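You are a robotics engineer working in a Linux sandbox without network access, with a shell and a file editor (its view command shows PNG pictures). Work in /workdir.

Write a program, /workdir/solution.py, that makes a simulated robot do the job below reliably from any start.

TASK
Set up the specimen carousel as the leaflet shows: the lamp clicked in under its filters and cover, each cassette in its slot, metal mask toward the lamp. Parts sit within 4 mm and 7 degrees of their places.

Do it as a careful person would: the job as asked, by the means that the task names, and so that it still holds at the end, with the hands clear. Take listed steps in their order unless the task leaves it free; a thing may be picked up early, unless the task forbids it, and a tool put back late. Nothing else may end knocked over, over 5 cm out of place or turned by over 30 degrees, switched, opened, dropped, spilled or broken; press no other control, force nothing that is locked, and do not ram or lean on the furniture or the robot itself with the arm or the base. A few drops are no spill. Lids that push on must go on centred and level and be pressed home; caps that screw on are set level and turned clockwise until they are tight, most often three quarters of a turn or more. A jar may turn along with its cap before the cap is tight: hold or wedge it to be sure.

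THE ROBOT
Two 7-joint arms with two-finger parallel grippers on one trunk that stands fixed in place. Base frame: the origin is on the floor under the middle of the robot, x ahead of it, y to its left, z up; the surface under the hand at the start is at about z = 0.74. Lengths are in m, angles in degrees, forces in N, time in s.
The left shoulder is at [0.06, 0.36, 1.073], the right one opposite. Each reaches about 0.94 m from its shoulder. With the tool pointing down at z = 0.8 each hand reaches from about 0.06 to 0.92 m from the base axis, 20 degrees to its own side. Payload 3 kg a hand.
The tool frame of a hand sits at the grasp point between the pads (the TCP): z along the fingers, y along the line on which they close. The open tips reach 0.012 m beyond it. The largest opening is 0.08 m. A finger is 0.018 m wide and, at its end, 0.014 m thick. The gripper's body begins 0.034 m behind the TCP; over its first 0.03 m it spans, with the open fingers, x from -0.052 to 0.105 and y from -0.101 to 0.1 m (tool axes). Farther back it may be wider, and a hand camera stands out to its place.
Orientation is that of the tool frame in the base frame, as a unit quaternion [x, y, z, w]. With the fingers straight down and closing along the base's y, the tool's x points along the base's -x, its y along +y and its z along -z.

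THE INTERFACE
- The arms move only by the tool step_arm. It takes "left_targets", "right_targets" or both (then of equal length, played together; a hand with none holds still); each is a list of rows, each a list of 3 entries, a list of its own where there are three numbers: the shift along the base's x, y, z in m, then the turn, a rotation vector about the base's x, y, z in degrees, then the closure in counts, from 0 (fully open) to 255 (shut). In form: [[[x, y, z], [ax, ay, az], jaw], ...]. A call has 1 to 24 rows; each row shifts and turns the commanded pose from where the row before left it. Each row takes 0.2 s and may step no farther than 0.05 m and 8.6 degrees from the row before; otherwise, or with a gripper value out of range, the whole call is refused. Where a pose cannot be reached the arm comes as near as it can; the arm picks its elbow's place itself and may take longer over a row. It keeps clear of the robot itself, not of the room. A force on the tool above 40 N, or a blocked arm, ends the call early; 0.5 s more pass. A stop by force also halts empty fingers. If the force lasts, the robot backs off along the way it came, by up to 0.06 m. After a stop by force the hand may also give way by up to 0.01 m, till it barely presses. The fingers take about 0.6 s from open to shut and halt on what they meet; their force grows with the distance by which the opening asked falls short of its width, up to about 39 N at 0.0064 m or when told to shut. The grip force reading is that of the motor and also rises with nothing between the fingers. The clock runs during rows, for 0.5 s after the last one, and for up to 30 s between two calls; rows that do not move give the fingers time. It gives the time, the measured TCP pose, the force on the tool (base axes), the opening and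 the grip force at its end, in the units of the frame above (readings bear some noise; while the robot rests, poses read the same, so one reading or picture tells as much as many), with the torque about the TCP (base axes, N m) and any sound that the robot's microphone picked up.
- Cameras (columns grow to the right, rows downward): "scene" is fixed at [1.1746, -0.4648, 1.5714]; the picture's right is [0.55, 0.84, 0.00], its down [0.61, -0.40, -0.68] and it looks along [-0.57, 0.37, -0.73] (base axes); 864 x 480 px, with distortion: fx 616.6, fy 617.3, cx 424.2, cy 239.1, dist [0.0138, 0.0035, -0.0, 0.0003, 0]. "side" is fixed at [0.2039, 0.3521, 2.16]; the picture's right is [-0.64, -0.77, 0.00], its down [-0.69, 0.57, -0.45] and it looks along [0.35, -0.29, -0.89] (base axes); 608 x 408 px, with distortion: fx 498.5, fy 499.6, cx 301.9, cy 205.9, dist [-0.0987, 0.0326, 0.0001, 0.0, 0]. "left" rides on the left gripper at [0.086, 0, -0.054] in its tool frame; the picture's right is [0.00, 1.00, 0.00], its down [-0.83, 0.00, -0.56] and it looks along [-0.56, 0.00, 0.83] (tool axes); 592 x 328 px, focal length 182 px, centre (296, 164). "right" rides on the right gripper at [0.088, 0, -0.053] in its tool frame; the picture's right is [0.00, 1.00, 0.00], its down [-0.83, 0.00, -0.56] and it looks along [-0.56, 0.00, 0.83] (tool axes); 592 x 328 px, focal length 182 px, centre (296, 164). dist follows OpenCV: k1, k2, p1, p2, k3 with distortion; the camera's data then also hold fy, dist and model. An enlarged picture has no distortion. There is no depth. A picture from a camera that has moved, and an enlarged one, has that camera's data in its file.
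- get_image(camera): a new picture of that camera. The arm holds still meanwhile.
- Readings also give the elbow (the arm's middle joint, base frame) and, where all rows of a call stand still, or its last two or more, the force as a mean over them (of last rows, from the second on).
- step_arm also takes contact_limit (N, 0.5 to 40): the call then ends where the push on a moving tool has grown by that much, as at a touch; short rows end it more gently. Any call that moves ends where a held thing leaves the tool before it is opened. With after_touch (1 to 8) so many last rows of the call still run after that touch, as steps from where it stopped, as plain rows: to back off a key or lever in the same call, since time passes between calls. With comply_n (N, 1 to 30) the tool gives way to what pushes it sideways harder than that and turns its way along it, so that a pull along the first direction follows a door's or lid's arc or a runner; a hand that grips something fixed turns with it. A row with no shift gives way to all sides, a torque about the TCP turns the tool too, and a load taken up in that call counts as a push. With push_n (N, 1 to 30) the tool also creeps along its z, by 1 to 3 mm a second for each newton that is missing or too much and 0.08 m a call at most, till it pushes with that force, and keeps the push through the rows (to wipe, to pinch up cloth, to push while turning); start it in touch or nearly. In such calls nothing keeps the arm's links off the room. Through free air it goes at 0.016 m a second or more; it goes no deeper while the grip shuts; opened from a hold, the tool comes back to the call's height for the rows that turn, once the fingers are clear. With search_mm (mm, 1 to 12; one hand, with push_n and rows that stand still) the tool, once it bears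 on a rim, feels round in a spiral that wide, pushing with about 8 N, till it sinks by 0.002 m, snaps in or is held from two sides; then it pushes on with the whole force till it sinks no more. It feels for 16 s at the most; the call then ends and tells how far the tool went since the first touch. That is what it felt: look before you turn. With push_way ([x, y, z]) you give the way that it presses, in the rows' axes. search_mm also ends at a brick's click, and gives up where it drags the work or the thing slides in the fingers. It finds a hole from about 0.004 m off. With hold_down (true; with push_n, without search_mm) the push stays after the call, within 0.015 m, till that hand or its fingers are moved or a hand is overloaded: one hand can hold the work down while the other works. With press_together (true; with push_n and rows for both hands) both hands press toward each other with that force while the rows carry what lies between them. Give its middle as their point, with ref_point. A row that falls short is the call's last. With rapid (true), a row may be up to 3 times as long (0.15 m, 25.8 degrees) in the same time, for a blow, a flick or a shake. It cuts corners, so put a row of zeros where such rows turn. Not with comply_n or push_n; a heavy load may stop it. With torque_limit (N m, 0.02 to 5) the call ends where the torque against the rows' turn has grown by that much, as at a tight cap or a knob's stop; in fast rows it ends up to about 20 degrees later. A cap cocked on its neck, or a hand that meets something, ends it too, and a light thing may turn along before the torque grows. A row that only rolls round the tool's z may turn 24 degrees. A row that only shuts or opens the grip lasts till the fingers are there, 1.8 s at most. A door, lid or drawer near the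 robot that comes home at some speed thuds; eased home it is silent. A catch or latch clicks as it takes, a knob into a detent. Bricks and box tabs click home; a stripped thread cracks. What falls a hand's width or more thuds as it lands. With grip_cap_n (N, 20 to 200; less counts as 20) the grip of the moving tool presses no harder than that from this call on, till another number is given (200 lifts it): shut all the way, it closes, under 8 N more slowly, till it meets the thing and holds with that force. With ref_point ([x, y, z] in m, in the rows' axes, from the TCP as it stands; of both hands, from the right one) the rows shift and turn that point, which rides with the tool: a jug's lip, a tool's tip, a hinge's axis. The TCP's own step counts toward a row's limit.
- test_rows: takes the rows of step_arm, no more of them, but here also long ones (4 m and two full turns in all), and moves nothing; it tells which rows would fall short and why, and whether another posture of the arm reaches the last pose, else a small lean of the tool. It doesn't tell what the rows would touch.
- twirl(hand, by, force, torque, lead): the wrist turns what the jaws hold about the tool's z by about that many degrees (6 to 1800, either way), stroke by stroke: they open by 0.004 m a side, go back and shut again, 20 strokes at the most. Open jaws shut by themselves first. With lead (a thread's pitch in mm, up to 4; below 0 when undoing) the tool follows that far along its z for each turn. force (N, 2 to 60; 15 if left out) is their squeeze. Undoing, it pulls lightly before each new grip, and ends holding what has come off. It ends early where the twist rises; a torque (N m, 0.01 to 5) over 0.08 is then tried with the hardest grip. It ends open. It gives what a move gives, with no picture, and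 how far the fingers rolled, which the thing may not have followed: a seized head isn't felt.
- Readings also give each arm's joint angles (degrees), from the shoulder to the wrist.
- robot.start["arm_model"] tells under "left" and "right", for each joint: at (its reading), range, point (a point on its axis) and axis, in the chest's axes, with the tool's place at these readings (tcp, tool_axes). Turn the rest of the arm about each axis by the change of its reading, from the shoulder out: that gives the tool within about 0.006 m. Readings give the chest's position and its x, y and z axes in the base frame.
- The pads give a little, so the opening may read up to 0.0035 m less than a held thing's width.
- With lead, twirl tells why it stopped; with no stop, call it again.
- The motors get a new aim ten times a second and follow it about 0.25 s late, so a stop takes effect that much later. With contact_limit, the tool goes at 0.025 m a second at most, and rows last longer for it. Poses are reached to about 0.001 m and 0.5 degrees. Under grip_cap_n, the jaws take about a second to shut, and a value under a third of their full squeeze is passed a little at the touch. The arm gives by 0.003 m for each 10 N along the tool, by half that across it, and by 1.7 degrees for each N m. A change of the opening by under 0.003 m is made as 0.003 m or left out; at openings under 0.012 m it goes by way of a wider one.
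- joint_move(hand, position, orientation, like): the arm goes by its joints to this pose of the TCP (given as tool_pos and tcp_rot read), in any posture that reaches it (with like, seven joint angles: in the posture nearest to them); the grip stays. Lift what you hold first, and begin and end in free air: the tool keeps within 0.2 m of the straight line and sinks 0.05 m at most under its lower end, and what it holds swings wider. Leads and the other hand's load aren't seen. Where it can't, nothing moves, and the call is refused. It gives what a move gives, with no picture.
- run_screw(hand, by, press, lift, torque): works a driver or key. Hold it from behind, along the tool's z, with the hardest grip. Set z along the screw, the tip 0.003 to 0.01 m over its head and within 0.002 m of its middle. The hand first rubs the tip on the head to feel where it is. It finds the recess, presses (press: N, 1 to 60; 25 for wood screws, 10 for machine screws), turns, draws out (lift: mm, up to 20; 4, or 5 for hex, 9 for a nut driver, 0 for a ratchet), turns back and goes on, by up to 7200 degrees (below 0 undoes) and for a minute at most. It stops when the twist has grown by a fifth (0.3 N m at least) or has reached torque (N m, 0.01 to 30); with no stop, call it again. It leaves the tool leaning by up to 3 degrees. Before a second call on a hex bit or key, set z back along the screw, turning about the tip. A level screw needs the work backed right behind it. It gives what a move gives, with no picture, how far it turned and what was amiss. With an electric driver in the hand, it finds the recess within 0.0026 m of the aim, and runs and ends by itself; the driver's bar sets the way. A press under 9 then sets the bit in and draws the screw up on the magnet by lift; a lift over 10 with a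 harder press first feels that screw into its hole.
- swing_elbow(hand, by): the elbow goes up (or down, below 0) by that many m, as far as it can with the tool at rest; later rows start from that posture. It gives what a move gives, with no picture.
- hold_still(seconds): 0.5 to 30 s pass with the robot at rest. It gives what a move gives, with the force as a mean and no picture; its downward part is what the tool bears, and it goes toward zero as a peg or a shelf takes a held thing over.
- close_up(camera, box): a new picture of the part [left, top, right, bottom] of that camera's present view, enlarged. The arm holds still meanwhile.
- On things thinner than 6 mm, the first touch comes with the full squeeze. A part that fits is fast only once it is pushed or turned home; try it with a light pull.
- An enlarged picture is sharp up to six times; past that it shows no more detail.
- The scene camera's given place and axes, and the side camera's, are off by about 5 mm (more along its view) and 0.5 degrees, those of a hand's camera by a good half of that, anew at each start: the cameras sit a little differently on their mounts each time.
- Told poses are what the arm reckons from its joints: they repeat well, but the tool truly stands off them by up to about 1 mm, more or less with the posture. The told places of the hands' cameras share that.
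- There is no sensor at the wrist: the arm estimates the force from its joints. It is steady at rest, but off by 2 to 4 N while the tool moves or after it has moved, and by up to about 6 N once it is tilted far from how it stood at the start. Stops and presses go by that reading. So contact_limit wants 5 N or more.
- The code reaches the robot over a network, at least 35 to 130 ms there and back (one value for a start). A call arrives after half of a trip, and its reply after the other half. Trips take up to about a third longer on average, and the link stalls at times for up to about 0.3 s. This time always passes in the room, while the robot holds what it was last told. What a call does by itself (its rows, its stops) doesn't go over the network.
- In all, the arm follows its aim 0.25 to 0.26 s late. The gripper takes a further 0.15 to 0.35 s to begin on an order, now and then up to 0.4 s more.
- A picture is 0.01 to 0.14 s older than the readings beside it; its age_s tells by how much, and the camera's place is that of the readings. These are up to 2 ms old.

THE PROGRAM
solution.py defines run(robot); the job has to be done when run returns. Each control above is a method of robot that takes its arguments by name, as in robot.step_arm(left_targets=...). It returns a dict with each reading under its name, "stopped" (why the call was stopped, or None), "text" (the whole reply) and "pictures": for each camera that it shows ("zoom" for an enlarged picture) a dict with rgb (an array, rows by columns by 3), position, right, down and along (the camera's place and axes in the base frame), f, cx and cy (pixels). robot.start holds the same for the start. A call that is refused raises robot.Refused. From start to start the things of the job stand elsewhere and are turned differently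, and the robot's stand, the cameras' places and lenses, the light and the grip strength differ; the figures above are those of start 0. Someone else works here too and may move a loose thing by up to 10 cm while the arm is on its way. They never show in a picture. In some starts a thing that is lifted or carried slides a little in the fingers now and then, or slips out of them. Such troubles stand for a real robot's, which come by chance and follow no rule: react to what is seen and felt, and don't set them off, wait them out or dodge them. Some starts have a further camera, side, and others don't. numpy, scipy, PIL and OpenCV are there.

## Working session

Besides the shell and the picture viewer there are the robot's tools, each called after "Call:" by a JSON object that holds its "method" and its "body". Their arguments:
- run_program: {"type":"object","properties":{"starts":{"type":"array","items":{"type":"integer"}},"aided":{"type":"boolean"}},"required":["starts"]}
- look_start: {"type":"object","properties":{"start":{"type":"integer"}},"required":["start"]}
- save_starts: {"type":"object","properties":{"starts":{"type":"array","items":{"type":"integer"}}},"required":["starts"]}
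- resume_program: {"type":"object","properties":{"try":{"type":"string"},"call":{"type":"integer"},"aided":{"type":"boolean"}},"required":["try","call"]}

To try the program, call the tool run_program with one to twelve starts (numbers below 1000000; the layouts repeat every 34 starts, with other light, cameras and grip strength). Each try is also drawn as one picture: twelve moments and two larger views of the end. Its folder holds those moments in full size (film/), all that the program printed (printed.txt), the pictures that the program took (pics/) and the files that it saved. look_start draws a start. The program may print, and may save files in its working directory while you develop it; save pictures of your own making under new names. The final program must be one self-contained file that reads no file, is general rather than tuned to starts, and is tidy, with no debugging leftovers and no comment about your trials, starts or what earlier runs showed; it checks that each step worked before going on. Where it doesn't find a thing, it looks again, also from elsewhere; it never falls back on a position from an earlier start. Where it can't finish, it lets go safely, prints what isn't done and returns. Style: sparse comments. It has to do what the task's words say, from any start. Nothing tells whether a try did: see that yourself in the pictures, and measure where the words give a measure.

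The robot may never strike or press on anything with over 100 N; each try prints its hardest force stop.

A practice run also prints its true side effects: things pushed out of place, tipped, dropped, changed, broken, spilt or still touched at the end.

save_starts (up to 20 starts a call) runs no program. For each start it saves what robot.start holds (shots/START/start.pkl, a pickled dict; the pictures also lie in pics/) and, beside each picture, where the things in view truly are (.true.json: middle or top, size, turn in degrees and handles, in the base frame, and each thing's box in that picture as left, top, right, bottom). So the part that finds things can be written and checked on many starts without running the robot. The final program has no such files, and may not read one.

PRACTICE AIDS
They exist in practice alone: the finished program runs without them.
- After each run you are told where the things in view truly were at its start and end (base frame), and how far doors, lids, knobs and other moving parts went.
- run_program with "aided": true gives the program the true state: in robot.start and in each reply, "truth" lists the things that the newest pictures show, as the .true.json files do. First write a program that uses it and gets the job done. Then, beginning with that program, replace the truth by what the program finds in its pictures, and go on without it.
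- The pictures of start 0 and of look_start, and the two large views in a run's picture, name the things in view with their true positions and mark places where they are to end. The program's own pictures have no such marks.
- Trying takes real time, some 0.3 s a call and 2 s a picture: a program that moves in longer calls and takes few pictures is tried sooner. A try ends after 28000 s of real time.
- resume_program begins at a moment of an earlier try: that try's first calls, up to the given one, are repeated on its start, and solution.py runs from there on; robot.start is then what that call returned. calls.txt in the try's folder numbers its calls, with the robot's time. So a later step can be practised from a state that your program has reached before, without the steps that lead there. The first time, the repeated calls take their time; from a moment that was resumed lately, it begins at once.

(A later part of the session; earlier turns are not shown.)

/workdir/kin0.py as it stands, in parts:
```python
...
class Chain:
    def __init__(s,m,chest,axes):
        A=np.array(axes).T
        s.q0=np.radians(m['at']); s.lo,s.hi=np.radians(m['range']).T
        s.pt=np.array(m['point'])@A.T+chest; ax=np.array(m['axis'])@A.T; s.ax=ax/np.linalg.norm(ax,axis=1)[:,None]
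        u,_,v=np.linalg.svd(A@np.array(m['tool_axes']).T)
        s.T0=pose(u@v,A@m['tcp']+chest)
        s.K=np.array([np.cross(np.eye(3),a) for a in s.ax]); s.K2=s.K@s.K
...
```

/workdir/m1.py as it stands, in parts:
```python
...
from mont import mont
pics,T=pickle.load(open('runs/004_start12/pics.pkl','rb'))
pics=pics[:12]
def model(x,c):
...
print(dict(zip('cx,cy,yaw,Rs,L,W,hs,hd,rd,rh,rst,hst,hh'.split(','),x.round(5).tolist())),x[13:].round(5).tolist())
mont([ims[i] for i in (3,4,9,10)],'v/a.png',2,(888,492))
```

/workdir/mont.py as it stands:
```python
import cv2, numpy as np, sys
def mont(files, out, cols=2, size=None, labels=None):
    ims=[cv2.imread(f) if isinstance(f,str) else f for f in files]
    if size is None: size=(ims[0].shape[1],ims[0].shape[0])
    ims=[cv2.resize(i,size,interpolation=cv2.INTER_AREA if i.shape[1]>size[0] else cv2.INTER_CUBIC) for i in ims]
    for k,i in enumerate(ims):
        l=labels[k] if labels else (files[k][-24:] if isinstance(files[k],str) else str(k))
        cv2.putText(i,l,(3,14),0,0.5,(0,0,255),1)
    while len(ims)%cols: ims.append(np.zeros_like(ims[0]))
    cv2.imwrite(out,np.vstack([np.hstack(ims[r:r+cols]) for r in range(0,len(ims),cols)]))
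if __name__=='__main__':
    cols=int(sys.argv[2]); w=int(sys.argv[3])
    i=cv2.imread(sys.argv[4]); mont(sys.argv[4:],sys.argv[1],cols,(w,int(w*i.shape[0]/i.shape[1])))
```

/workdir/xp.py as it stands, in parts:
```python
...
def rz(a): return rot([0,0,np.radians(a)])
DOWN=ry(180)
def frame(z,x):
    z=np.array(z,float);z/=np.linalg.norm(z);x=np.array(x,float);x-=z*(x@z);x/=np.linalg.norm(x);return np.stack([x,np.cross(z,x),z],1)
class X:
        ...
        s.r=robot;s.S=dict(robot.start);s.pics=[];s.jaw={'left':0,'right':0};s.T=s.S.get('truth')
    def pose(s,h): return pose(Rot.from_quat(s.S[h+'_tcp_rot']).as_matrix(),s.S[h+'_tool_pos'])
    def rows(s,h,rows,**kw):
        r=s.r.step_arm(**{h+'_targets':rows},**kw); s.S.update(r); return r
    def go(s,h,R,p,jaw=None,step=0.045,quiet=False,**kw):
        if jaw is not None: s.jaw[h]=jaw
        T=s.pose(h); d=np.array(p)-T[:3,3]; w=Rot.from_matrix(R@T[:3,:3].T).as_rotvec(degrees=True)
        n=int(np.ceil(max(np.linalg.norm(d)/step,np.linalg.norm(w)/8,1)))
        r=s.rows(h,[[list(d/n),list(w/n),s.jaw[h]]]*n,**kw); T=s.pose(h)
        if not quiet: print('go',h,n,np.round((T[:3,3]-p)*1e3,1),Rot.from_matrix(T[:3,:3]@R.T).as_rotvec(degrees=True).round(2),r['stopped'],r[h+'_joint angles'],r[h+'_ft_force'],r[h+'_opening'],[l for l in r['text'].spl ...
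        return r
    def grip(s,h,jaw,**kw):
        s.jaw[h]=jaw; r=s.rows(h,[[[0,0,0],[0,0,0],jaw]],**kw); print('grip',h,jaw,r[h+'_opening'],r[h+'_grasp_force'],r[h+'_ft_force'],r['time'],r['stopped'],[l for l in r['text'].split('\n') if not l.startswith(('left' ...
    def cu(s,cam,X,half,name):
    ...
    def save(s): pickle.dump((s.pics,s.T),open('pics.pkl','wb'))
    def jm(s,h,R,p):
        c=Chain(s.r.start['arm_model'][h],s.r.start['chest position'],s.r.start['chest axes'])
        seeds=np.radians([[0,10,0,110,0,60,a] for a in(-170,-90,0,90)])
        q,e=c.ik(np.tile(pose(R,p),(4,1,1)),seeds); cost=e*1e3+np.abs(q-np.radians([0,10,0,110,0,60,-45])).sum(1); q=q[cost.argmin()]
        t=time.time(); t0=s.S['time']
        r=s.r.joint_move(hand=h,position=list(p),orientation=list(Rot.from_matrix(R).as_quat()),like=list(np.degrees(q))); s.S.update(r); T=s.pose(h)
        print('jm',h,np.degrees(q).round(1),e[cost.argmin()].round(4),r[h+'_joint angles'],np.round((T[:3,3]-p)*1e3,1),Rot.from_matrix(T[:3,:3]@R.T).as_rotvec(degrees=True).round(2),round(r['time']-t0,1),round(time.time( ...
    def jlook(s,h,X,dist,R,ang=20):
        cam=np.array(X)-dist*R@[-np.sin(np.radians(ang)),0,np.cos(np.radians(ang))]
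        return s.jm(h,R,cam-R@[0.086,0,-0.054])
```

```bash
cd /workdir; R=runs/006_start23; cat $R/printed.txt | grep -v -E '^(right_|chest|left_(tcp|mom|elb|joint))' | cut -c1-260 | head -60; python3 mont.py v/a.png 4 480 $R/{lamp,narrow,wide,cover}_{all,top,bot,own2}.png $R/{lamp,narrow,wide,cover}_set.png
```

```text
jm left [ -5.8 -28.8  -0.  143.1  -0.   65.7  -5.9] 0.0 [-5.4, -28.9, -0.3, 143.1, -0.3, 65.7, -5.6] [-0.3 -0.1  0.2] [ 0.11 -0.11  0.11] 1.4 0.5 None []
jm right [37.6 34.6  0.  94.2  0.  51.2 37.6] 0.0 [37.1, 34.7, 0.6, 94.2, -0.3, 51.1, 37.8] [-0.1  0.7 -0.3] [0.11 0.   0.  ] 1.9 0.6 None []
jm right [ 37.4  23.6   0.   97.2  -0.   59.2 -52.6] 0.0 [34.8, 23.4, 3.0, 97.6, -1.3, 58.8, -51.8] [-0.4 -0.2  0.1] [ 0.16 -0.16  0.  ] 3.2 1.1 None []
jm right [ 15.   23.3   4.5 121.7  75.9  46.5 -42.6] 0.0 [14.2, 23.3, 5.3, 121.7, 75.8, 46.3, -42.4] [ 0.3 -0.6 -0.1] [ 0.05  0.1  -0.21] 2.9 0.8 None []
jm right [ 77.9  57.9 -51.7  74.8  26.9  77.3 113.3] 0.0321 [81.2, 62.6, -59.1, 74.1, 34.3, 80.0, 115.7] [ 0.  -0.4 -0.4] [-0.11  0.07 -0.09] 4.8 1.3 None []
jm right [  47.2   15.    -1.7  114.8  -24.6   41.2 -107.1] 0.0 [45.5, 15.0, 0.1, 114.8, -25.2, 41.6, -106.8] [-0.3 -0.4 -0.1] [-0.23  0.02  0.06] 6.3 1.8 None []
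jm right [ 104.9   30.3  -56.7  128.1  154.8    7.6 -122.2] 0.0 [106.5, 31.4, -58.0, 128.4, 153.6, 8.1, -120.0] [-0.5  0.2 -0.1] [-0.14 -0.31 -0.11] 5.2 1.5 None []
jm right [  6.2  31.1   5.7 132.   99.8  84.   16.2] 0.0 [6.3, 31.1, 5.5, 132.0, 99.8, 84.3, 16.1] [-0.2 -0.3  0.2] [0. 0. 0.] 4.3 1.1 None []
go left 6 [ 0.3 -0.3  0.3] [-0.    0.11  0.11] None [-2.6, 12.4, 2.8, 115.7, -0.8, 52.0, 0.6] [-1.1, -0.9, -0.6] 0.061 []
go left 8 [ 0.3 -0.3  0. ] [ 0.   -0.11  0.  ] None [-2.2, 27.5, 2.2, 118.8, -1.8, 33.7, 1.3] [1.6, 0.7, -1.5] 0.061 []
grip left 255 0.015 33.5 [1.9, 0.8, -1.7] 35.6 None []
go left 4 [0.7 0.1 0. ] [ 0.    0.23 -0.34] None [-2.5, 12.5, 2.6, 115.5, -0.7, 52.2, 0.0] [-1.2, -0.6, -2.1] 0.015 []
go left 7 [-0.2  0.3 -1.3] [0.11 0.   0.34] None [13.8, -1.2, 16.8, 131.3, 0.3, 49.8, 30.7] [-2.3, 1.2, -0.4] 0.015 []
go left 3 [-0.5 -1.2  0.1] [-0.23 -0.23 -0.34] None [14.6, 14.5, 16.2, 111.3, -4.8, 54.6, 32.9] [-1.4, -0.7, -2.1] 0.015 []
go left 6 [-0.4  0.2  0.4] [-0.23  0.23  0.11] None [15.9, 23.7, 14.4, 114.9, -8.1, 42.4, 35.2] [-0.6, -0.2, -0.3] 0.015 []
go left 12 [ 0.1  0.1 24.8] [-0.    0.23  0.11] stopped in row 6 (left hand): the force on the tool changed by as much as was asked; the commanded pose now lies on the row's line, as far along as the tool got [16.2, 24.8, 14.0, 114.7, -8.7, 41.7, 35.6] [-1.7, 
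z 0.8858
time: 49.6
left_tool_pos: [0.5867, 0.0583, 0.874]
left_ft_force: [-2.6, -2.8, 13.1]
left_mean force: [-1.7, -2.63, 8.57]
left_opening: 0.015
left_grasp_force: 32.5
left joints allow a turn about the tool's z of: [270.0, -120.0]
heard: snap
time: 51.8
left_tool_pos: [0.5869, 0.0581, 0.8739]
left_ft_force: [-6.2, -0.5, 24.5]
left_mean force: [-5.78, -0.7, 23.35]
left_opening: 0.015
left_grasp_force: 32.8
left joints allow a turn about the tool's z of: [270.0, -120.0]
grip left 60 0.0609 0.0 [-0.9, -0.7, -0.7] 54.3 None []
go left 3 [ -0.9   1.6 -14.2] [-0.11  0.23  0.11] None [15.3, 17.8, 15.2, 113.5, -5.8, 49.6, 33.7] [-2.6, -3.0, -1.2] 0.0609 []
go left 7 [ 0.1 -0.1  0.1] [ 0.23  0.46 -0.11] None [-1.8, 23.6, 6.5, 98.7, -3.2, 58.4, 5.8] [-0.5, -1.2, -2.1] 0.0609 []
go left 8 [ 0.6 -0.2 -0.2] [-0.11 -0.34 -0.  ] None [-1.1, 36.3, 5.3, 102.7, -4.7, 40.8, 6.7] [-3.3, -1.2, -0.5] 0.0609 []
grip left 255 0.0315 33.2 [-3.1, -1.0, -0.9] 61.8 None []
go left 4 [-0.6  0.3  0.3] [-0.11 -0.11 -0.  ] None [-1.7, 23.0, 6.2, 99.5, -2.7, 57.5, 5.5] [0.2, -0.6, -2.1] 0.0315 []
go left 7 [ 1.6 -0.7  0.1] [0.34 0.11 0.11] None [13.1, -0.9, 17.5, 130.7, 0.1, 50.3, 30.6] [-1.6, -1.5, -2.4] 0.0315 []
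go left 3 [-0.5  0.  -0.1] [-0.23  0.23  0.11] None [13.9, 14.3, 16.9, 111.0, -4.7, 55.4, 33.0] [-0.2, -1.3, -3.1] 0.0315 []
go left 6 [-0.7  0.8 -0.2] [-0.11 -0.23 -0.34] None [15.3, 23.3, 15.0, 115.2, -8.8, 42.2, 35.2] [-1.4, -0.3, -0.2] 0.0315 []
go left 11 [ 0.4 -0.6 10.7] [ 0.11 -0.23  0.  ] stopped in row 11 (left hand): the force on the tool changed by as much as was asked; the commanded pose now lies on the row's line, as far along as the tool got [16.1, 26.0, 14.1, 114.8, -9.9, 40.2, 36.5] [-2.8,
z 0.8747
grip left 60 0.0615 0.2 [-3.2, -0.7, -0.6] 77.5 None []
go left 3 [-0.1  0.1 -0.1] [0.11 0.   0.  ] None [14.7, 16.6, 16.0, 112.5, -5.8, 51.7, 33.7] [-0.8, 0.0, -3.2] 0.0615 []
go left 7 [-0.4 -0.5  0.1] [-0.11 -0.23  0.34] None [-2.3, -6.2, 2.6, 136.2, 0.5, 49.9, 0.3] [-2.2, 0.1, -1.4] 0.0796 []
go left 8 [ 0.3  1.1 -1.2] [-0.23  0.   -0.23] None [-2.2, 12.0, 2.3, 140.6, -0.7, 27.4, 0.5] [-2.0, -1.0, -1.0] 0.0796 []
grip left 255 0.0498 32.6 [-1.9, -1.2, -0.7] 86.5 None []
go left 4 [ 0.  -0.2  0.6] [-0.11  0.   -0.23] None [-2.2, -6.2, 2.5, 136.0, 0.5, 50.2, -0.2] [-1.2, 0.7, -3.0] 0.0498 []
go left 6 [0.1 0.2 0.3] [ 0.34  0.   -0.11] None [11.6, -1.2, 19.0, 131.0, 0.2, 50.2, 30.4] [-1.1, 1.9, -2.5] 0.0498 []
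go left 3 [ 0.6  0.3 -0.9] [-0.23  0.11  0.34] None [12.4, 13.9, 18.4, 110.3, -4.9, 56.6, 33.4] [-2.1, 1.5, -1.6] 0.0498 []
go left 6 [-0.8 -0.5  0.7] [ 0.11 -0.11  0.  ] None [14.1, 22.5, 16.5, 114.7, -9.2, 43.9, 36.0] [-2.8, 0.9, -1.4] 0.0498 []
go left 12 [ 0.9 -1.3  9.9] [ 0.23 -0.11  0.  ] stopped in row 11 (left hand): the force on the tool changed by as much as was asked; the commanded pose now lies on the row's line, as far along as the tool got [14.8, 25.3, 15.7, 114.5, -10.3, 41.5, 36.7] [-1.0
z 0.8839
grip left 0 0.0797 0.1 [-0.6, 0.3, -1.2] 100.7 None []
go left 3 [-0.1 -0.3 -0.6] [-0.23  0.   -0.  ] None [13.2, 15.9, 17.6, 112.2, -5.7, 52.6, 33.6] [-0.6, -0.7, -2.3] 0.0797 []
go left 6 [-0.3 -1.8  0.6] [ 0.23  0.23 -0.11] None [1.2, 31.7, 9.8, 96.6, -6.7, 52.5, 13.5] [0.0, 0.6, -2.9] 0.0609 []
go left 8 [-0.2  1.7  0.3] [-0.34 -0.23 -0.  ] None [2.4, 46.8, 7.5, 95.7, -8.5, 37.9, 14.2] [-1.1, -0.4, -3.3] 0.0609 []
grip left 255 0.0211 33.3 [-1.0, -0.3, -3.0] 108.8 None []
go left 4 [-0.2  0.  -0.9] [0.11 0.11 0.  ] None [1.7, 31.6, 9.1, 97.0, -6.1, 52.0, 13.2] [-0.7, -0.4, -0.8] 0.0211 []
```

View /workdir/v/a.png

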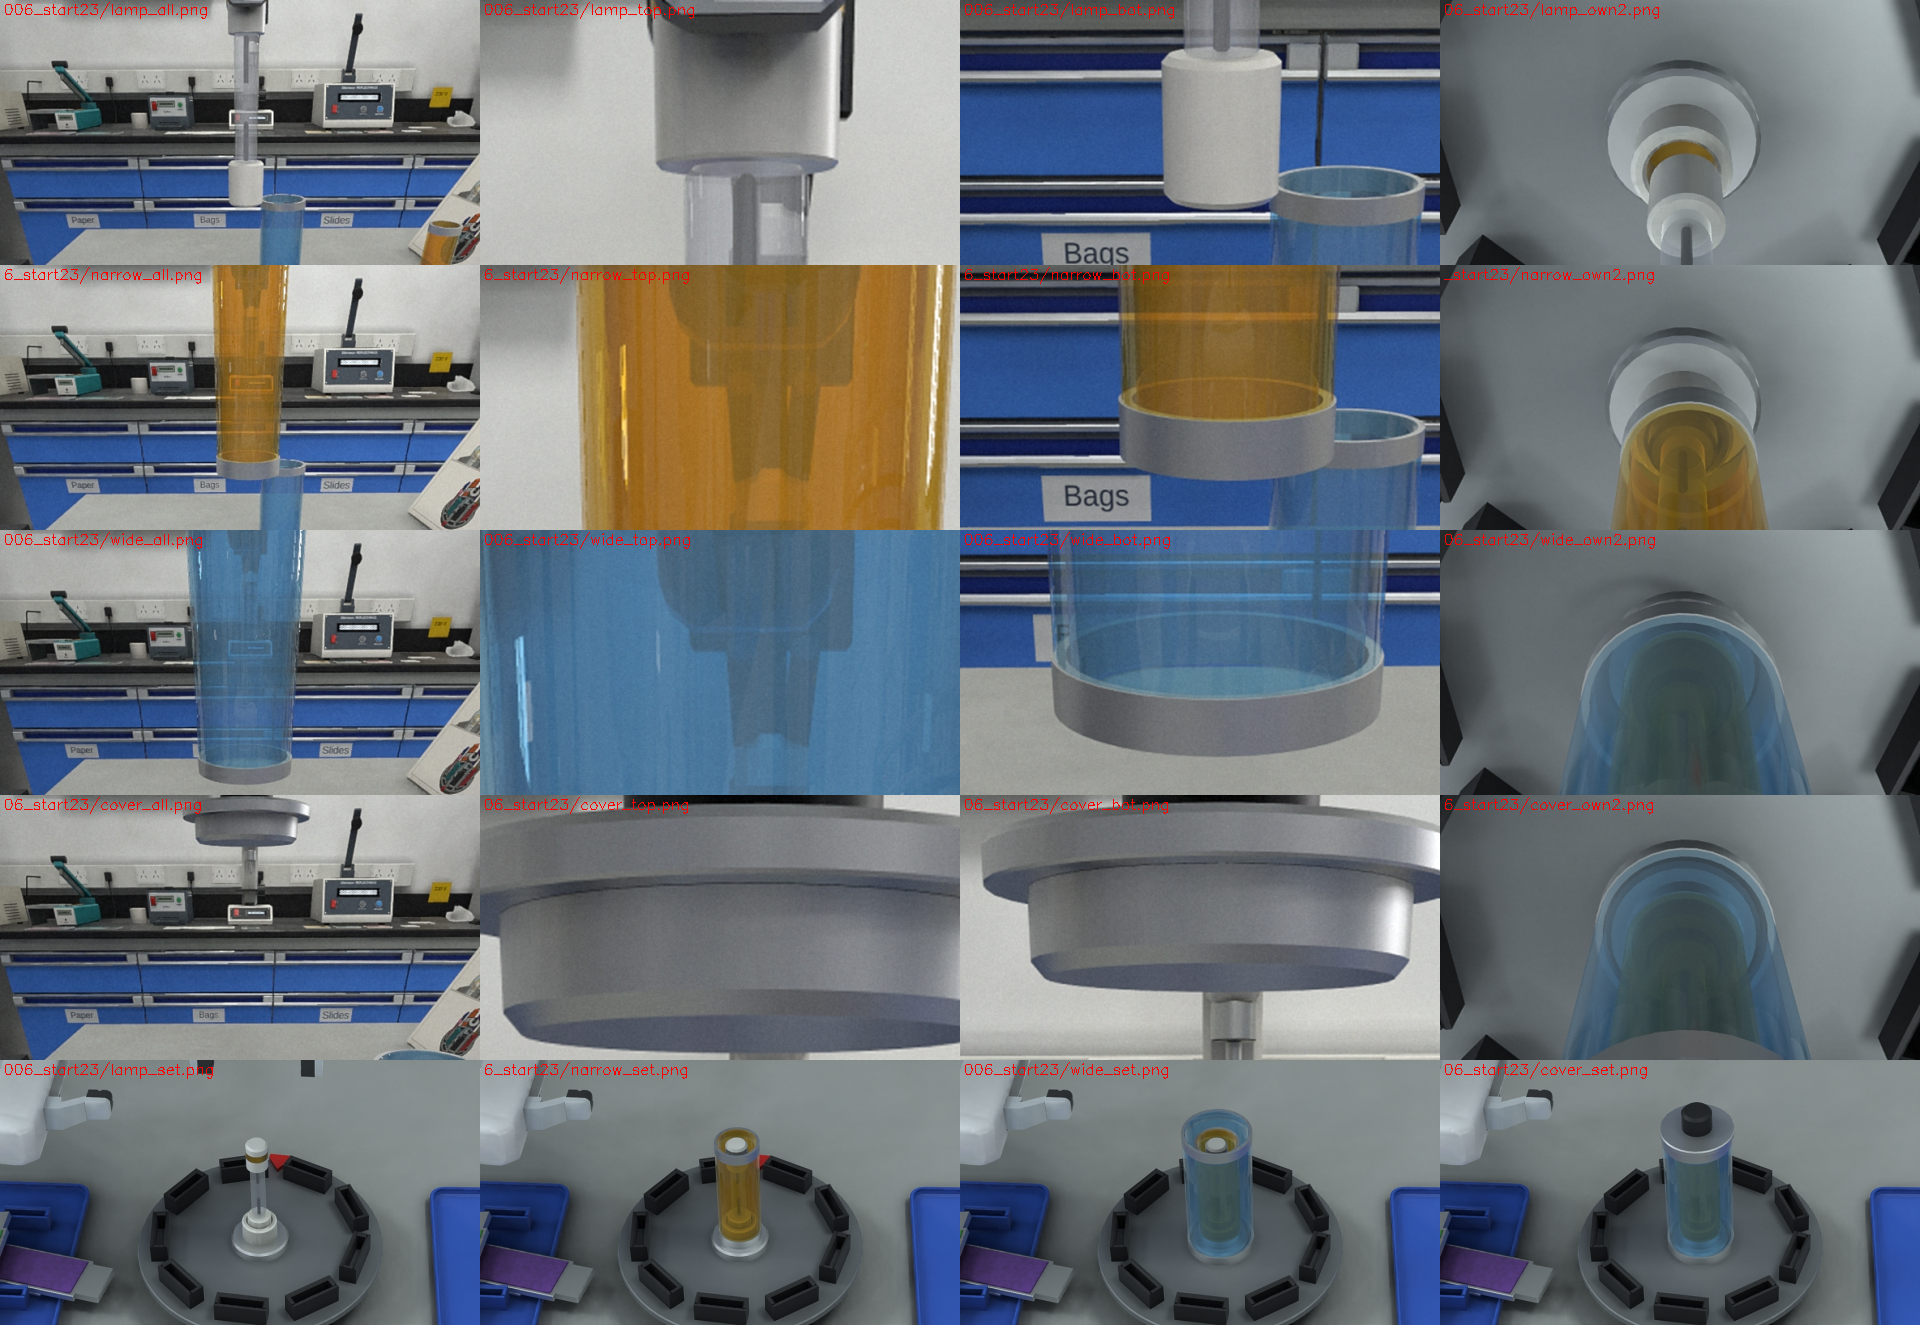

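```bash
cd /workdir
sed -e 's/004_start12/006_start23/' -e 's/^x0=.*/x0=[0.586,0.059,np.radians(175),0.0755,0.038,0.013,0.790,0.774,0.093,0.0125,0.0205,0.782,0.798,0,0,0,0,0,0]/' -e 's/(3,4,9,10)/(4,5,10,11)/' m1.py > m4.py; python3 m4.py
cat > solution.py <<'E'
import sys; sys.path.insert(0,'/workdir')
from xp import *
def run(robot):
    x=X(robot); T=x.T
    C=np.array(T[0]['centre'])
    x.jm('left',DOWN,[0.45,0.4,1.1])
    t=T[9]; p=np.array(t['centre']); yaw=t['yaw']
    # width axis = yaw ; long axis perpendicular
    R=rz(yaw+90)@DOWN
    x.jm('right',R,p+[0,0,0.1]); x.cu('right',p,0.06,'pre'); x.go('right',R,[p[0],p[1],0.7545],jaw=90,step=0.02,contact_limit=10); x.grip('right',255); x.cu('right',p,0.05,'held')
    x.go('right',R,p+[0,0,0.15]); 
    r=robot.get_image(camera='right'); cv2.imwrite('own.png',r['pictures']['right']['rgb'][...,::-1])
    H=np.array([0.45,0,1.0])
    x.jm('right',frame([0,1,-0.3],[-1,0,0]),H)
    Rr=x.pose('right')[:3,:3]; c=H+Rr[:,2]*0.008
    x.jlook('left',c,0.2,frame([0,-1,-0.3],[0,0,1]),ang=0)
    for k,R in enumerate((frame([0,1,0.3],[-1,0,0]),frame([0,1,-0.3],[-1,0,0]),frame([0,0.3,-1],[-1,0,0]),frame([0,0.3,-1],[0,-1,0]),frame([0,0.3,-1],[0,1,0]))):
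        x.jm('right',R,H)
        x.cu('left',c,0.04,'c%d'%k); x.cu('left',c+R[:,0]*0.04,0.018,'ca%d'%k); x.cu('left',c-R[:,0]*0.04,0.018,'cb%d'%k)
    x.save()
E
```

```text
10 2399 0.746
8 2490 0.518
6 2427 0.474
4 2378 0.451
3 2372 0.4
2 2334 0.318
2 2319 0.282
{'cx': 0.58758, 'cy': 0.05867, 'yaw': 3.04669, 'Rs': 0.07614, 'L': 0.0381, 'W': 0.01314, 'hs': 0.79097, 'hd': 0.77542, 'rd': 0.0933, 'rh': 0.012, 'rst': 0.02051, 'hst': 0.78337, 'hh': 0.79948} [-0.00217, 0.00404, -0.00204, 0.00548, -0.00173, 0.00433]
```

Call:
{"method": "run_program", "body": {"starts": [12], "aided": true}}

```text
start 12: the program ran to its end; ended at 32 s after 30 calls; force stops 0; side effects: lc teal is still touched; picture: runs/007_start12/film.png
truly, at the start (base frame, m): specimen carousel middle [0.674, 0.105, 0.769], turned -89.0 degrees; panel cassette middle [0.56, -0.067, 0.756], turned 165.0 degrees; swatch cassette middle [0.58, -0.251, 0.759], turned -172.0 degrees; swatch cassette middle [0.776, -0.027, 0.752], turned -91.0 degrees; swatch cassette middle [0.856, -0.088, 0.751], turned 87.0 degrees; swatch cassette middle [0.789, -0.197, 0.759], turned -86.0 degrees; swatch cassette middle [0.652, -0.234, 0.753], turned -171.0 degrees; swatch cassette middle [0.733, -0.119, 0.751], turned -13.0 degrees; swatch cassette middle [0.54, -0.181, 0.752], turned -4.0 degrees; swatch cassette middle [0.461, -0.323, 0.746], turned -100.0 degrees; narrow filter middle [0.767, 0.452, 0.792], turned 5.0 degrees; wide filter middle [0.651, 0.412, 0.801], turned 37.0 degrees; lamp cover middle [0.705, 0.335, 0.759], turned -89.0 degrees; xenon lamp middle [0.713, 0.456, 0.791], turned -88.0 degrees; parts tray middle [0.685, 0.4, 0.749], turned -88.0 degrees;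 parts tray middle [0.685, -0.16, 0.75], turned -90.0 degrees
truly, at the end (base frame, m): specimen carousel middle [0.674, 0.105, 0.769], turned -89.0 degrees; panel cassette middle [0.56, -0.067, 0.756], turned 165.0 degrees; swatch cassette middle [0.58, -0.251, 0.759], turned -172.0 degrees; swatch cassette middle [0.776, -0.027, 0.752], turned -91.0 degrees; swatch cassette middle [0.856, -0.088, 0.751], turned 87.0 degrees; swatch cassette middle [0.789, -0.197, 0.759], turned -86.0 degrees; swatch cassette middle [0.652, -0.234, 0.753], turned -171.0 degrees; swatch cassette middle [0.733, -0.119, 0.751], turned -13.0 degrees; swatch cassette middle [0.54, -0.181, 0.752], turned -4.0 degrees; swatch cassette middle [0.449, 0.002, 0.99], turned -180.0 degrees; narrow filter middle [0.767, 0.452, 0.792], turned 5.0 degrees; wide filter middle [0.651, 0.412, 0.801], turned 37.0 degrees; lamp cover middle [0.705, 0.335, 0.759], turned -89.0 degrees; xenon lamp middle [0.713, 0.456, 0.791], turned -88.0 degrees; parts tray middle [0.685, -0.16, 0.75], turned -90.0 degrees; parts tray middle [0.685, 0.4, 0.749], turned -88.0 degrees
jm left [ -5.9 -28.7   0.  143.1  -0.   65.7  -5.9] 0.0 [-5.4, -28.8, -0.5, 143.0, -0.2, 65.7, -5.7] [-0.1  0.2  0. ] [0. 0. 0.] 1.6 0.6 None []
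jm right [  5.3   3.6   0.  155.7  -0.   20.6  15.3] 0.0 [6.4, 3.8, -1.2, 155.6, 0.5, 20.8, 14.9] [ 0.3 -0.4 -0.6] [0.13 0.22 0.02] 1.8 0.6 None []
go right 5 [-1.2  0.3  0.5] [-0.11  0.01  0.02] None [6.2, 21.8, -0.6, 152.6, 0.8, 5.8, 14.8] [0.6, 0.4, 2.1] 0.0521 []
grip right 255 0.0369 43.6 [0.7, 0.5, 2.2] 9.3 None []
go right 4 [ 0.  -0.3 -0.5] [-0.02 -0.23  0.02] None [6.6, -5.4, -1.4, 155.8, -0.4, 29.4, 15.5] [0.5, 1.5, 0.1] 0.0369 []
jm right [ 28.1   1.2   0.2 142.5 103.1  59.9 -53. ] 0.0 [27.6, 1.2, 0.7, 142.4, 102.9, 59.9, -53.0] [0.3 0.1 0.3] [-0.13 -0.14  0.18] 3.3 1.8 None []
jm left [  1.7   1.3   0.2 150.   83.4  74.5  29.9] 0.0 [2.6, 1.3, -0.7, 150.1, 83.6, 74.5, 29.8] [-0.2 -0.3 -0.2] [-0.08  0.03  0.18] 2.7 1.6 None []
jm right [ 17.   17.5   3.9 141.8 114.6  97.5 -70.9] 0.0 [16.1, 17.4, 4.8, 141.9, 114.5, 97.3, -71.1] [-0.4 -0.1 -0.4] [-0.03  0.02 -0.16] 1.7 0.9 None []
jm right [ 28.1   1.2   0.2 142.5 103.1  59.9 -53. ] 0.0 [22.2, 1.2, 6.1, 142.6, 103.3, 60.0, -53.2] [-0.5  0.2 -0.1] [0.19 0.   0.  ] 1.8 0.9 None []
jm right [ 40.7  -1.8  -0.2 135.2  21.   37.5  24.8] 0.0 [24.9, -2.0, 15.7, 135.4, 22.2, 37.4, 23.7] [-0.7  0.2 -0.2] [ 0.21 -0.05  0.34] 3.1 1.7 None []
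jm right [ 40.7  -1.8  -0.2 135.2  21.   37.5 -65.2] 0.0 [25.9, -1.8, 14.7, 135.0, 21.5, 37.8, -65.5] [ 0.3  0.5 -0.4] [-0.2   0.08  0.01] 3.1 1.9 None []
jm right [ 40.2  -1.8   0.4 135.2  21.1  37.5 113.3] 0.0075 [23.7, -1.9, 16.8, 135.1, 21.9, 37.7, 113.9] [ 0.1 -0.2  0. ] [-0.03 -0.12  0.23] 5.2 2.6 None []
```

```bash
cd /workdir; R=runs/007_start12; python3 mont.py v/a.png 3 592 $R/{pre,held,own}.png $R/{c0,ca0,cb0,c2,ca2,cb2,c3,ca3,cb3}.png
```

```text
(no output)
```

View /workdir/v/a.png

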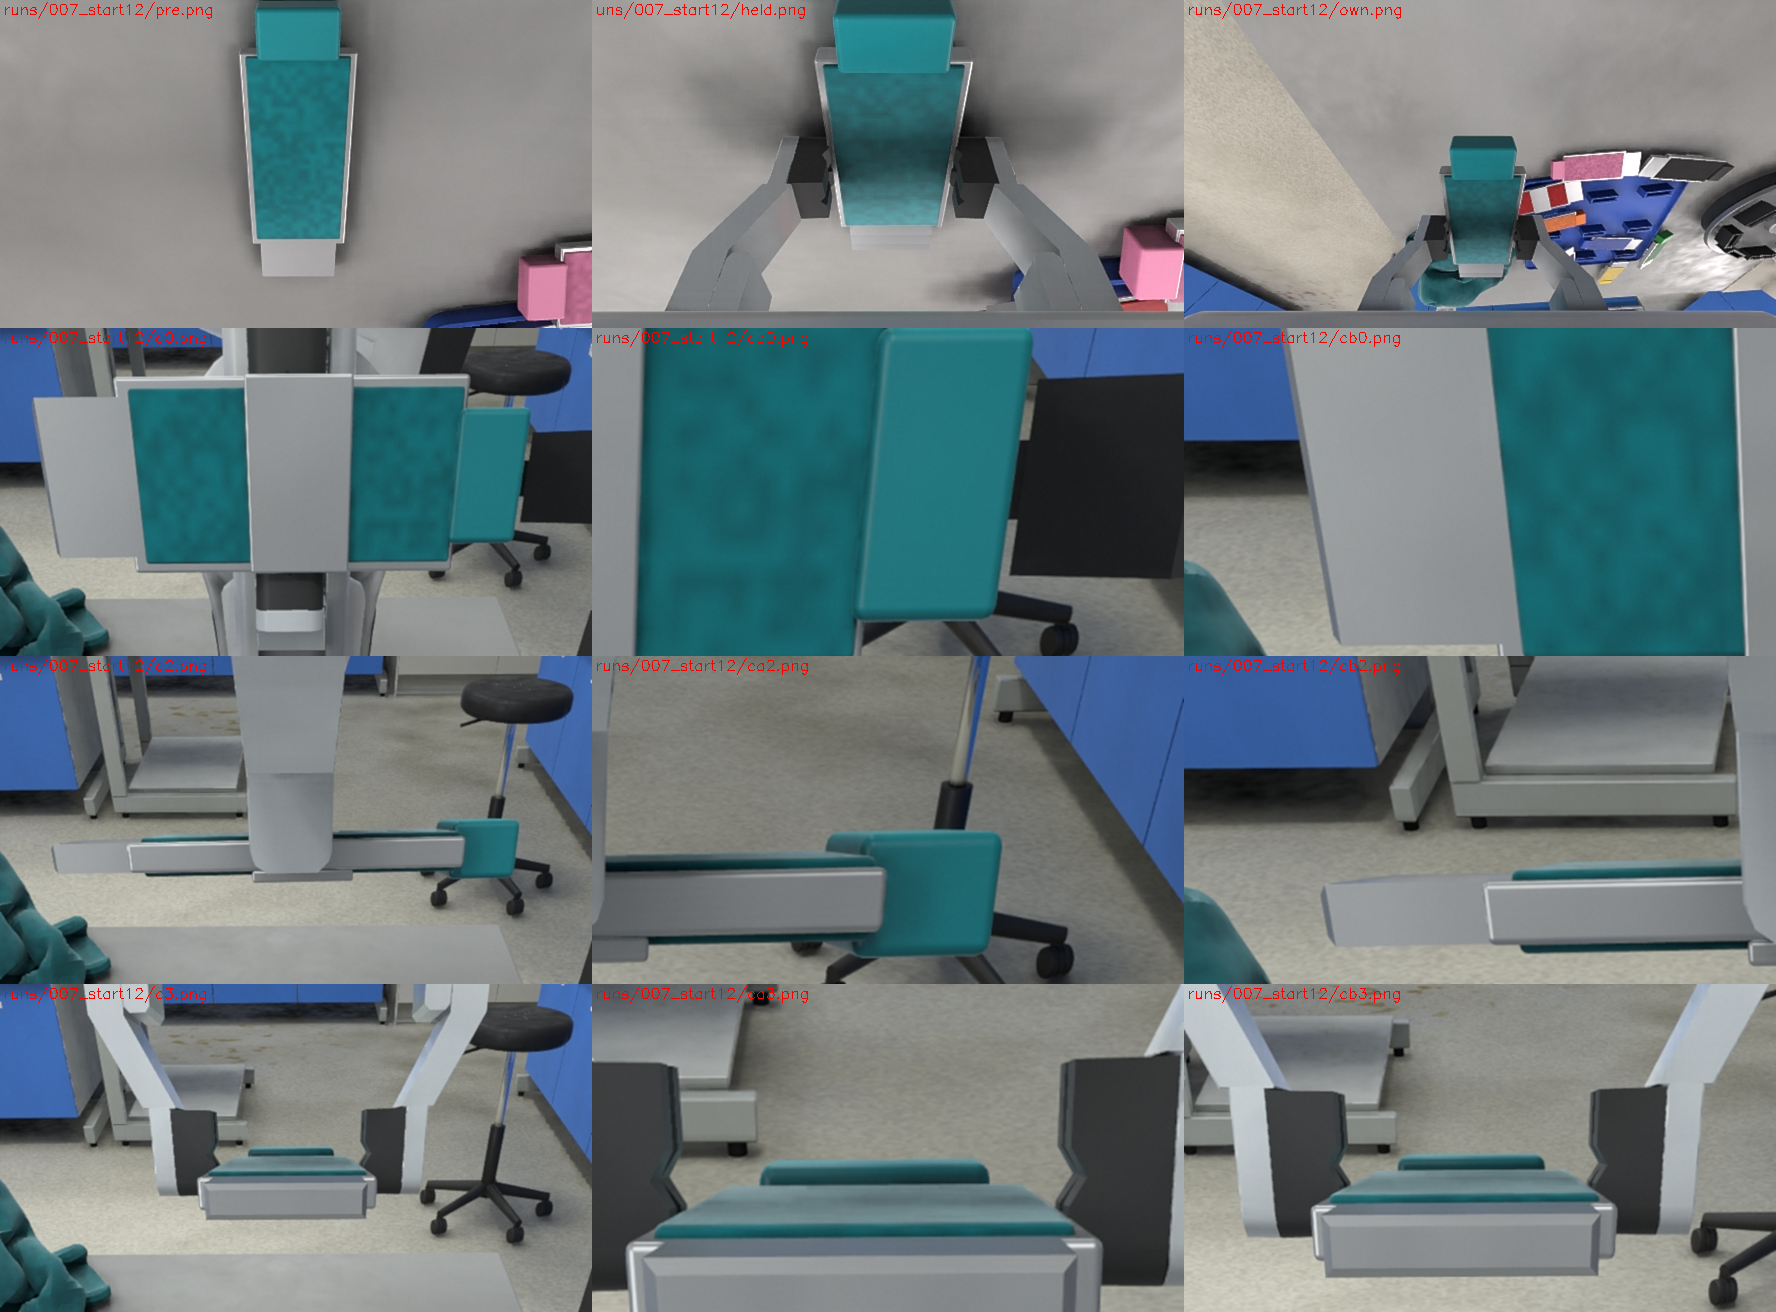

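```bash
cd /workdir
mkdir -p src; cat > src/a_geometry.py <<'E'
"""Sets up the light-fastness carousel as its leaflet shows.

Every thing is a small solid model that is fitted to enlarged pictures of the hand cameras. One hand picks a
lying cassette and passes it to the other, which holds it by its tab and lines it up with its slot by sight.
"""
import heapq
import itertools

import cv2
import numpy as np
from scipy.spatial.transform import Rotation

MM = 0.001
TABLE = 0.74
X, Y, Z = np.eye(3)
RANDOM = np.random.default_rng(1)


class Trouble(Exception):
    """A step didn't work; the caller looks again and retries."""


# ---------------------------------------------------------------- poses and boxes

def unit(v):
    return v / (np.linalg.norm(v, axis=-1, keepdims=True) + 1e-12)


def size(v):
    return np.linalg.norm(v, axis=-1)


def pose(place=(0, 0, 0), axes=np.eye(3)):
    place, axes = np.asarray(place, float), np.asarray(axes, float)
    T = np.zeros(np.broadcast_shapes(place.shape[:-1], axes.shape[:-2]) + (4, 4))
    T[..., :3, :3], T[..., :3, 3], T[..., 3, 3] = axes, place, 1
    return T


def spin(vector):
    vector = np.asarray(vector, float)
    return Rotation.from_rotvec(vector.reshape(-1, 3)).as_matrix().reshape(vector.shape + (3,))


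def turn(axis, degrees):
    return pose(axes=spin(np.radians(degrees)[..., None] * axis))


def twist(v):
    return pose(v[..., :3], spin(v[..., 3:]))


def untwist(T):
    return np.r_[T[:3, 3], Rotation.from_matrix(T[:3, :3]).as_rotvec()]


def inverse(T):
    back = np.swapaxes(T[..., :3, :3], -1, -2)
    return pose(-(back @ T[..., :3, 3:])[..., 0], back)


def apply(T, points):
    return np.asarray(points) @ np.swapaxes(T[..., :3, :3], -1, -2) + (T[..., None, :3, 3] if T.ndim > 2 else T[:3, 3])


def aligned(z, x):
    """Axes with the given z, and with x as near to the given one as can be."""
    z = unit(np.asarray(z, float))
    y = unit(np.cross(z, x))
    return np.stack(np.broadcast_arrays(np.cross(y, z), y, z), -1)


def angle(a, b):
    return np.degrees(np.arccos(np.clip((unit(a) * unit(b)).sum(-1), -1, 1)))


def apart(A, B, at=(0, 0, 0)):
    """How far a point (m) and the axes (degrees) of two poses differ."""
    return size(apply(A, at) - apply(B, at)), np.degrees(size(untwist(inverse(A) @ B)[3:]))


def heading(degrees):
    a = np.radians(degrees)
    return np.stack([np.cos(a), np.sin(a), 0 * a], -1)


def azimuth(v):
    return np.degrees(np.arctan2(v[..., 1], v[..., 0]))


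def box(x, y, z):
    """A box from its ranges in mm (a number stands for +/-), as the map of the cube [-1, 1] onto it."""
    low, high = np.array([(-r, r) if np.isscalar(r) else r for r in (x, y, z)]).T * MM
    return pose((low + high) / 2, np.diag(high - low) / 2)[None]


def drum(radius, z, sides=4):
    return turn(Z, np.arange(sides) * 180 / sides) @ box(radius, radius * np.tan(np.pi / 2 / sides), z)


def join(*groups):
    return np.concatenate([np.reshape(g, (-1, 4, 4)) for g in groups] + [np.zeros((0, 4, 4))])


def gaps(A, B):
    """Separating-axis distance of the boxes A[i] and B[i]; below zero they overlap."""
    ha, hb = np.linalg.norm(A[:, :3, :3], axis=1), np.linalg.norm(B[:, :3, :3], axis=1)
    back = np.swapaxes(A[:, :3, :3] / ha[:, None], 1, 2)
    R = back @ (B[:, :3, :3] / hb[:, None])
    t = (back @ (B - A)[:, :3, 3:])[..., 0]
    C = np.abs(R)
    faces = np.maximum(np.abs(t) - ha - (C * hb[:, None]).sum(2),
                       np.abs((R * t[..., None]).sum(1)) - hb - (C * ha[..., None]).sum(1))
    i, j = [1, 2, 0], [2, 0, 1]
    edges = (np.abs(t[:, j, None] * R[:, i] - t[:, i, None] * R[:, j]) - ha[:, i, None] * C[:, j]
             - ha[:, j, None] * C[:, i] - hb[:, None, i] * C[:, :, j] - hb[:, None, j] * C[:, :, i])
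    edges = np.where(C < 0.998, edges / np.sqrt(np.maximum(1 - R * R, 1e-3)), -1)
    return np.maximum(faces.max(1), edges.max((1, 2)))


def clearance(movers, fixed, enough=0.03):
    """For each set of boxes in movers (n, k, 4, 4): its least distance from the fixed boxes."""
    least = np.full(len(movers), enough)
    span = np.abs(movers[..., :3, :3]).sum(-1) + enough
    middle = movers[..., :3, 3]
    for other in fixed:
        n, k = np.nonzero((np.abs(middle - other[:3, 3]) < span + np.abs(other[:3, :3]).sum(-1)).all(-1))
        if len(n):
            np.minimum.at(least, n, gaps(movers[n, k], other[None].repeat(len(n), 0)))
    return least


def hidden(eye, points, boxes, slack=0.7 * MM):
    """Which points have a box between them and the eye."""
    if not len(boxes) or not len(points):
        return np.zeros(len(points), bool)
    back = np.linalg.inv(boxes)
    start = apply(back, eye[None])
    way = apply(back, points) - start
    way = np.where(np.abs(way) < 1e-9, 1e-9, way)
    a, b = (-1 - start) / way, (1 - start) / way
    enter, leave = np.minimum(a, b).max(2), np.maximum(a, b).min(2)
    length = size(points - eye)
    return ((enter > 0) & ((np.minimum(leave, 1) - enter) * length > slack)).any(0)
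E
cat > src/b_arm.py <<'E'


# ---------------------------------------------------------------- the arms

FULL_OPENING = 0.08
TIP = 12 * MM
PALM = join(box(20, 103, (-100, -34)), box((-52, -28), 16, (-88, -44)), box((71, 110), 13, (-88, -49)),
            box((25, 85), 6, (-98, -70)))
WRIST = join(box(50, 50, (-275, -100)), turn(Z, 45) @ box(95, 45, (-150, -100)))
TABLE_TOP = box((100, 1400), 1200, (0, 1000 * TABLE))


def fingers(opening):
    y = opening / 2 / MM
    one = join(box(9, (y, y + 14.5), (-5, 12)), box(10, (y + 9, y + 21), (-14, -5)),
               box(10.5, (y + 13, y + 27), (-34, -14)))
    return join(one, turn(Z, 180) @ one)


def hand_boxes(opening):
    return join(fingers(opening), PALM)


class Chain:
    """Kinematics of one arm."""

    def __init__(self, model, chest):
        self.zero = np.radians(model["at"])
        self.low, self.high = np.radians(np.array(model["range"]) + [6, -6]).T
        self.low[3] = np.radians(38)
        self.points = apply(chest, model["point"])
        self.axes = unit(np.array(model["axis"]) @ chest[:3, :3].T)
        self.tool = chest @ pose(model["tcp"], aligned(model["tool_axes"][2], model["tool_axes"][0]))
        self.skew = np.array([np.cross(np.eye(3), a) for a in self.axes])

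    def forward(self, q):
        """Tool poses, and the points and axes of the joints, for postures q (n, 7)."""
        R, shift = np.eye(3)[None], np.zeros((1, 3))
        points, axes = np.empty((2, len(q), 7, 3))
        for j, K in enumerate(self.skew):
            points[:, j], axes[:, j] = R @ self.points[j] + shift, R @ self.axes[j]
            a = (q[:, j] - self.zero[j])[:, None, None]
            R = R @ (np.eye(3) + np.sin(a) * K + (1 - np.cos(a)) * (K @ K))
            shift = points[:, j] - R @ self.points[j]
        return pose(shift, R) @ self.tool, points, axes

    def solve(self, goals, near=None):
        """Postures for the tool poses, and which of them reach. With near, they follow on from those."""
        if near is None:
            q = np.radians([0., 10, 0, 115, 0, 55, 0])[None].repeat(len(goals), 0)
            q[:, 0] = np.radians(azimuth(goals[:, :3, 3] - 0.2 * goals[:, :3, 2] - self.points[0])) * self.axes[0, 2]
        else:
            q = np.array(np.broadcast_to(near, (len(goals), 7)))
        free = np.ones_like(q)
        middle = (self.low[6] + self.high[6]) / 2
        for step in range(0 if near is None else 22, 40):
            tool, points, axes = self.forward(q)
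            D = goals[:, :3, :3] @ np.swapaxes(tool[:, :3, :3], 1, 2)
            axis = (D - np.swapaxes(D, 1, 2))[:, [2, 0, 1], [1, 2, 0]]
            swing = unit(axis) * np.arctan2(size(axis), np.trace(D, axis1=1, axis2=2) - 1)[:, None]
            error = np.c_[goals[:, :3, 3] - tool[:, :3, 3], 0.3 * swing]
            if step == 0:
                q[:, 6] = (swing * axes[:, 6]).sum(1)
                continue
            J = np.concatenate([np.cross(axes, tool[:, None, :3, 3] - points), 0.3 * axes], 2)
            Jw = J * free[..., None]
            pull = -q * [0, 0, 0.4, 0, 0.05, 0, 0] * free * (step < 22)
            gain = np.linalg.solve(np.swapaxes(J, 1, 2) @ Jw + 2e-4 * np.eye(6),
                                   (error - (J * pull[..., None]).sum(1))[..., None])
            move = pull + (Jw @ gain)[..., 0]
            q = q + move / np.maximum(1, np.abs(move).max(1, keepdims=True) / 0.35)
            wrapped = (q[:, 6] - middle + np.pi) % (2 * np.pi) + middle - np.pi
            free = np.where((q < self.low) | (q > self.high), 0.01, 1.0)
            q = np.clip(q, self.low, self.high)
            if step < 14:
                q[:, 6], free[:, 6] = wrapped, 1
        return q, size(error) < 0.4 * MM

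    def strain(self, q):
        """Grows as postures near the joints' limits, a straight elbow or an elbow swung far out."""
        room = np.degrees(np.minimum(q - self.low, self.high - q))
        return (np.maximum(0, 1 - room / 15) ** 2).sum(-1) + 0.5 * q[..., 2] ** 2

    def limbs(self, q):
        tool, points, axes = self.forward(q)

        def limb(a, b, across, half):
            axes_ = aligned(b - a, across)
            extent = np.stack(np.broadcast_arrays(*half, size(b - a) / 2 + 0.055), -1)
            return pose((a + b) / 2, axes_ * extent[:, None])[:, None]

        return np.concatenate([tool[:, None] @ WRIST,
                               limb(points[:, 1], points[:, 3], axes[:, 3], (0.09, 0.07)),
                               limb(points[:, 3], points[:, 5], axes[:, 5], (0.09, 0.06)),
                               limb(points[:, 5], tool[:, :3, 3] - 0.207 * tool[:, :3, 2], axes[:, 5], (0.06, 0.06))],
                              1)


class Arm:
    """One arm with its gripper: readings, the commanded pose, and what it holds."""

    def __init__(self, robot, name):
        self.robot, self.name = robot, name
        self.side = 1 if name == "left" else -1
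        start = robot.start
        x, _, z = start["chest axes"]
        self.chain = Chain(start["arm_model"][name], pose(start["chest position"], aligned(z, x)))
        self.jaw = 0
        self.held = self.grip = self.width = None
        self.read(start)
        self.aim = self.tool
        self.camera = Camera(robot, name, self)

    def read(self, reply):
        self.tool = pose(reply[self.name + "_tool_pos"], Rotation.from_quat(reply[self.name + "_tcp_rot"]).as_matrix())
        self.q = np.radians(reply[self.name + "_joint angles"])
        self.opening = reply[self.name + "_opening"]
        self.force = np.array(reply[self.name + "_ft_force"])
        if self.held:
            self.held.pose = self.tool @ self.grip

    def boxes(self, q=None, load=True):
        """The boxes of the hand, its load and the arm, for each of the postures q."""
        q = self.q[None] if q is None else q
        rigid = hand_boxes(self.opening)
        if self.held and load:
            rigid = join(rigid, self.grip @ self.held.shape.boxes)
        return np.concatenate([self.chain.forward(q)[0][:, None] @ rigid, self.chain.limbs(q)], 1)

    def play(self, rows, **options):
        try:
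            reply = self.robot.step_arm(**{self.name + "_targets": rows}, **options)
        except self.robot.Refused as refusal:
            raise Trouble(f"{self.name} arm: {refusal}")
        self.read(reply)
        return reply

    def check_load(self):
        if self.held and abs(self.opening - self.width) > max(4 * MM, 0.3 * self.width):
            part, self.held = self.held, None
            part.sure = False
            raise Trouble(f"the {part.name} slipped out of the {self.name} hand")

    def line(self, goal, step=0.04, touch=None):
        """Moves the tool straight to a pose. With touch (N) it ends at a contact; the reply tells."""
        shift = goal[:3, 3] - self.aim[:3, 3]
        swing = Rotation.from_matrix(goal[:3, :3] @ self.aim[:3, :3].T).as_rotvec(degrees=True)
        count = int(max(size(shift) / step, size(swing) / 8)) + 1
        row = [(shift / count).tolist(), (swing / count).tolist(), self.jaw]
        start, options = self.aim, {"contact_limit": touch} if touch else {}
        for done in range(0, count, 24):
            reply = self.play([row] * min(24, count - done), **options)
            if reply["stopped"]:
                break
        self.aim = goal
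        if reply["stopped"] and touch:
            share = np.clip((self.tool - start)[:3, 3] @ shift / max(shift @ shift, 1e-9), 0, 1)
            self.aim = pose(start[:3, 3] + share * shift, spin(np.radians(swing) * share) @ start[:3, :3])
        gap, tilt = apart(self.aim, self.tool)
        astray = gap > (8 if touch else 3) * MM or tilt > 3
        if astray:
            self.aim = self.tool
        self.check_load()
        if not touch and (reply["stopped"] or gap > 8 * MM or tilt > 4):
            raise Trouble(f"the {self.name} arm was stopped: {reply['stopped'] or 'out of reach'}")
        return reply

    def swing_to(self, q):
        goal = self.chain.forward(q[None])[0][0]
        try:
            reply = self.robot.joint_move(hand=self.name, position=goal[:3, 3].tolist(), like=np.degrees(q).tolist(),
                                          orientation=Rotation.from_matrix(goal[:3, :3]).as_quat().tolist())
        except self.robot.Refused as refusal:
            raise Trouble(f"{self.name} arm: {refusal}")
        self.read(reply)
        gap, tilt = apart(goal, self.tool)
        self.aim = goal if gap < 3 * MM and tilt < 2 else self.tool
        self.check_load()
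        if reply["stopped"] or gap > 8 * MM or tilt > 4:
            raise Trouble(f"the {self.name} arm was stopped: {reply['stopped'] or 'out of reach'}")

    def set_jaws(self, opening):
        jaw = int(np.clip(round(255 * (1 - opening / FULL_OPENING)), 0, 255))
        if jaw != self.jaw or abs(self.opening - opening) > 3 * MM:
            self.jaw = jaw
            self.play([[[0, 0, 0], [0, 0, 0], jaw]])

    def release(self, opening):
        self.held = None
        self.set_jaws(opening)
E
```

```text
(no output)
```

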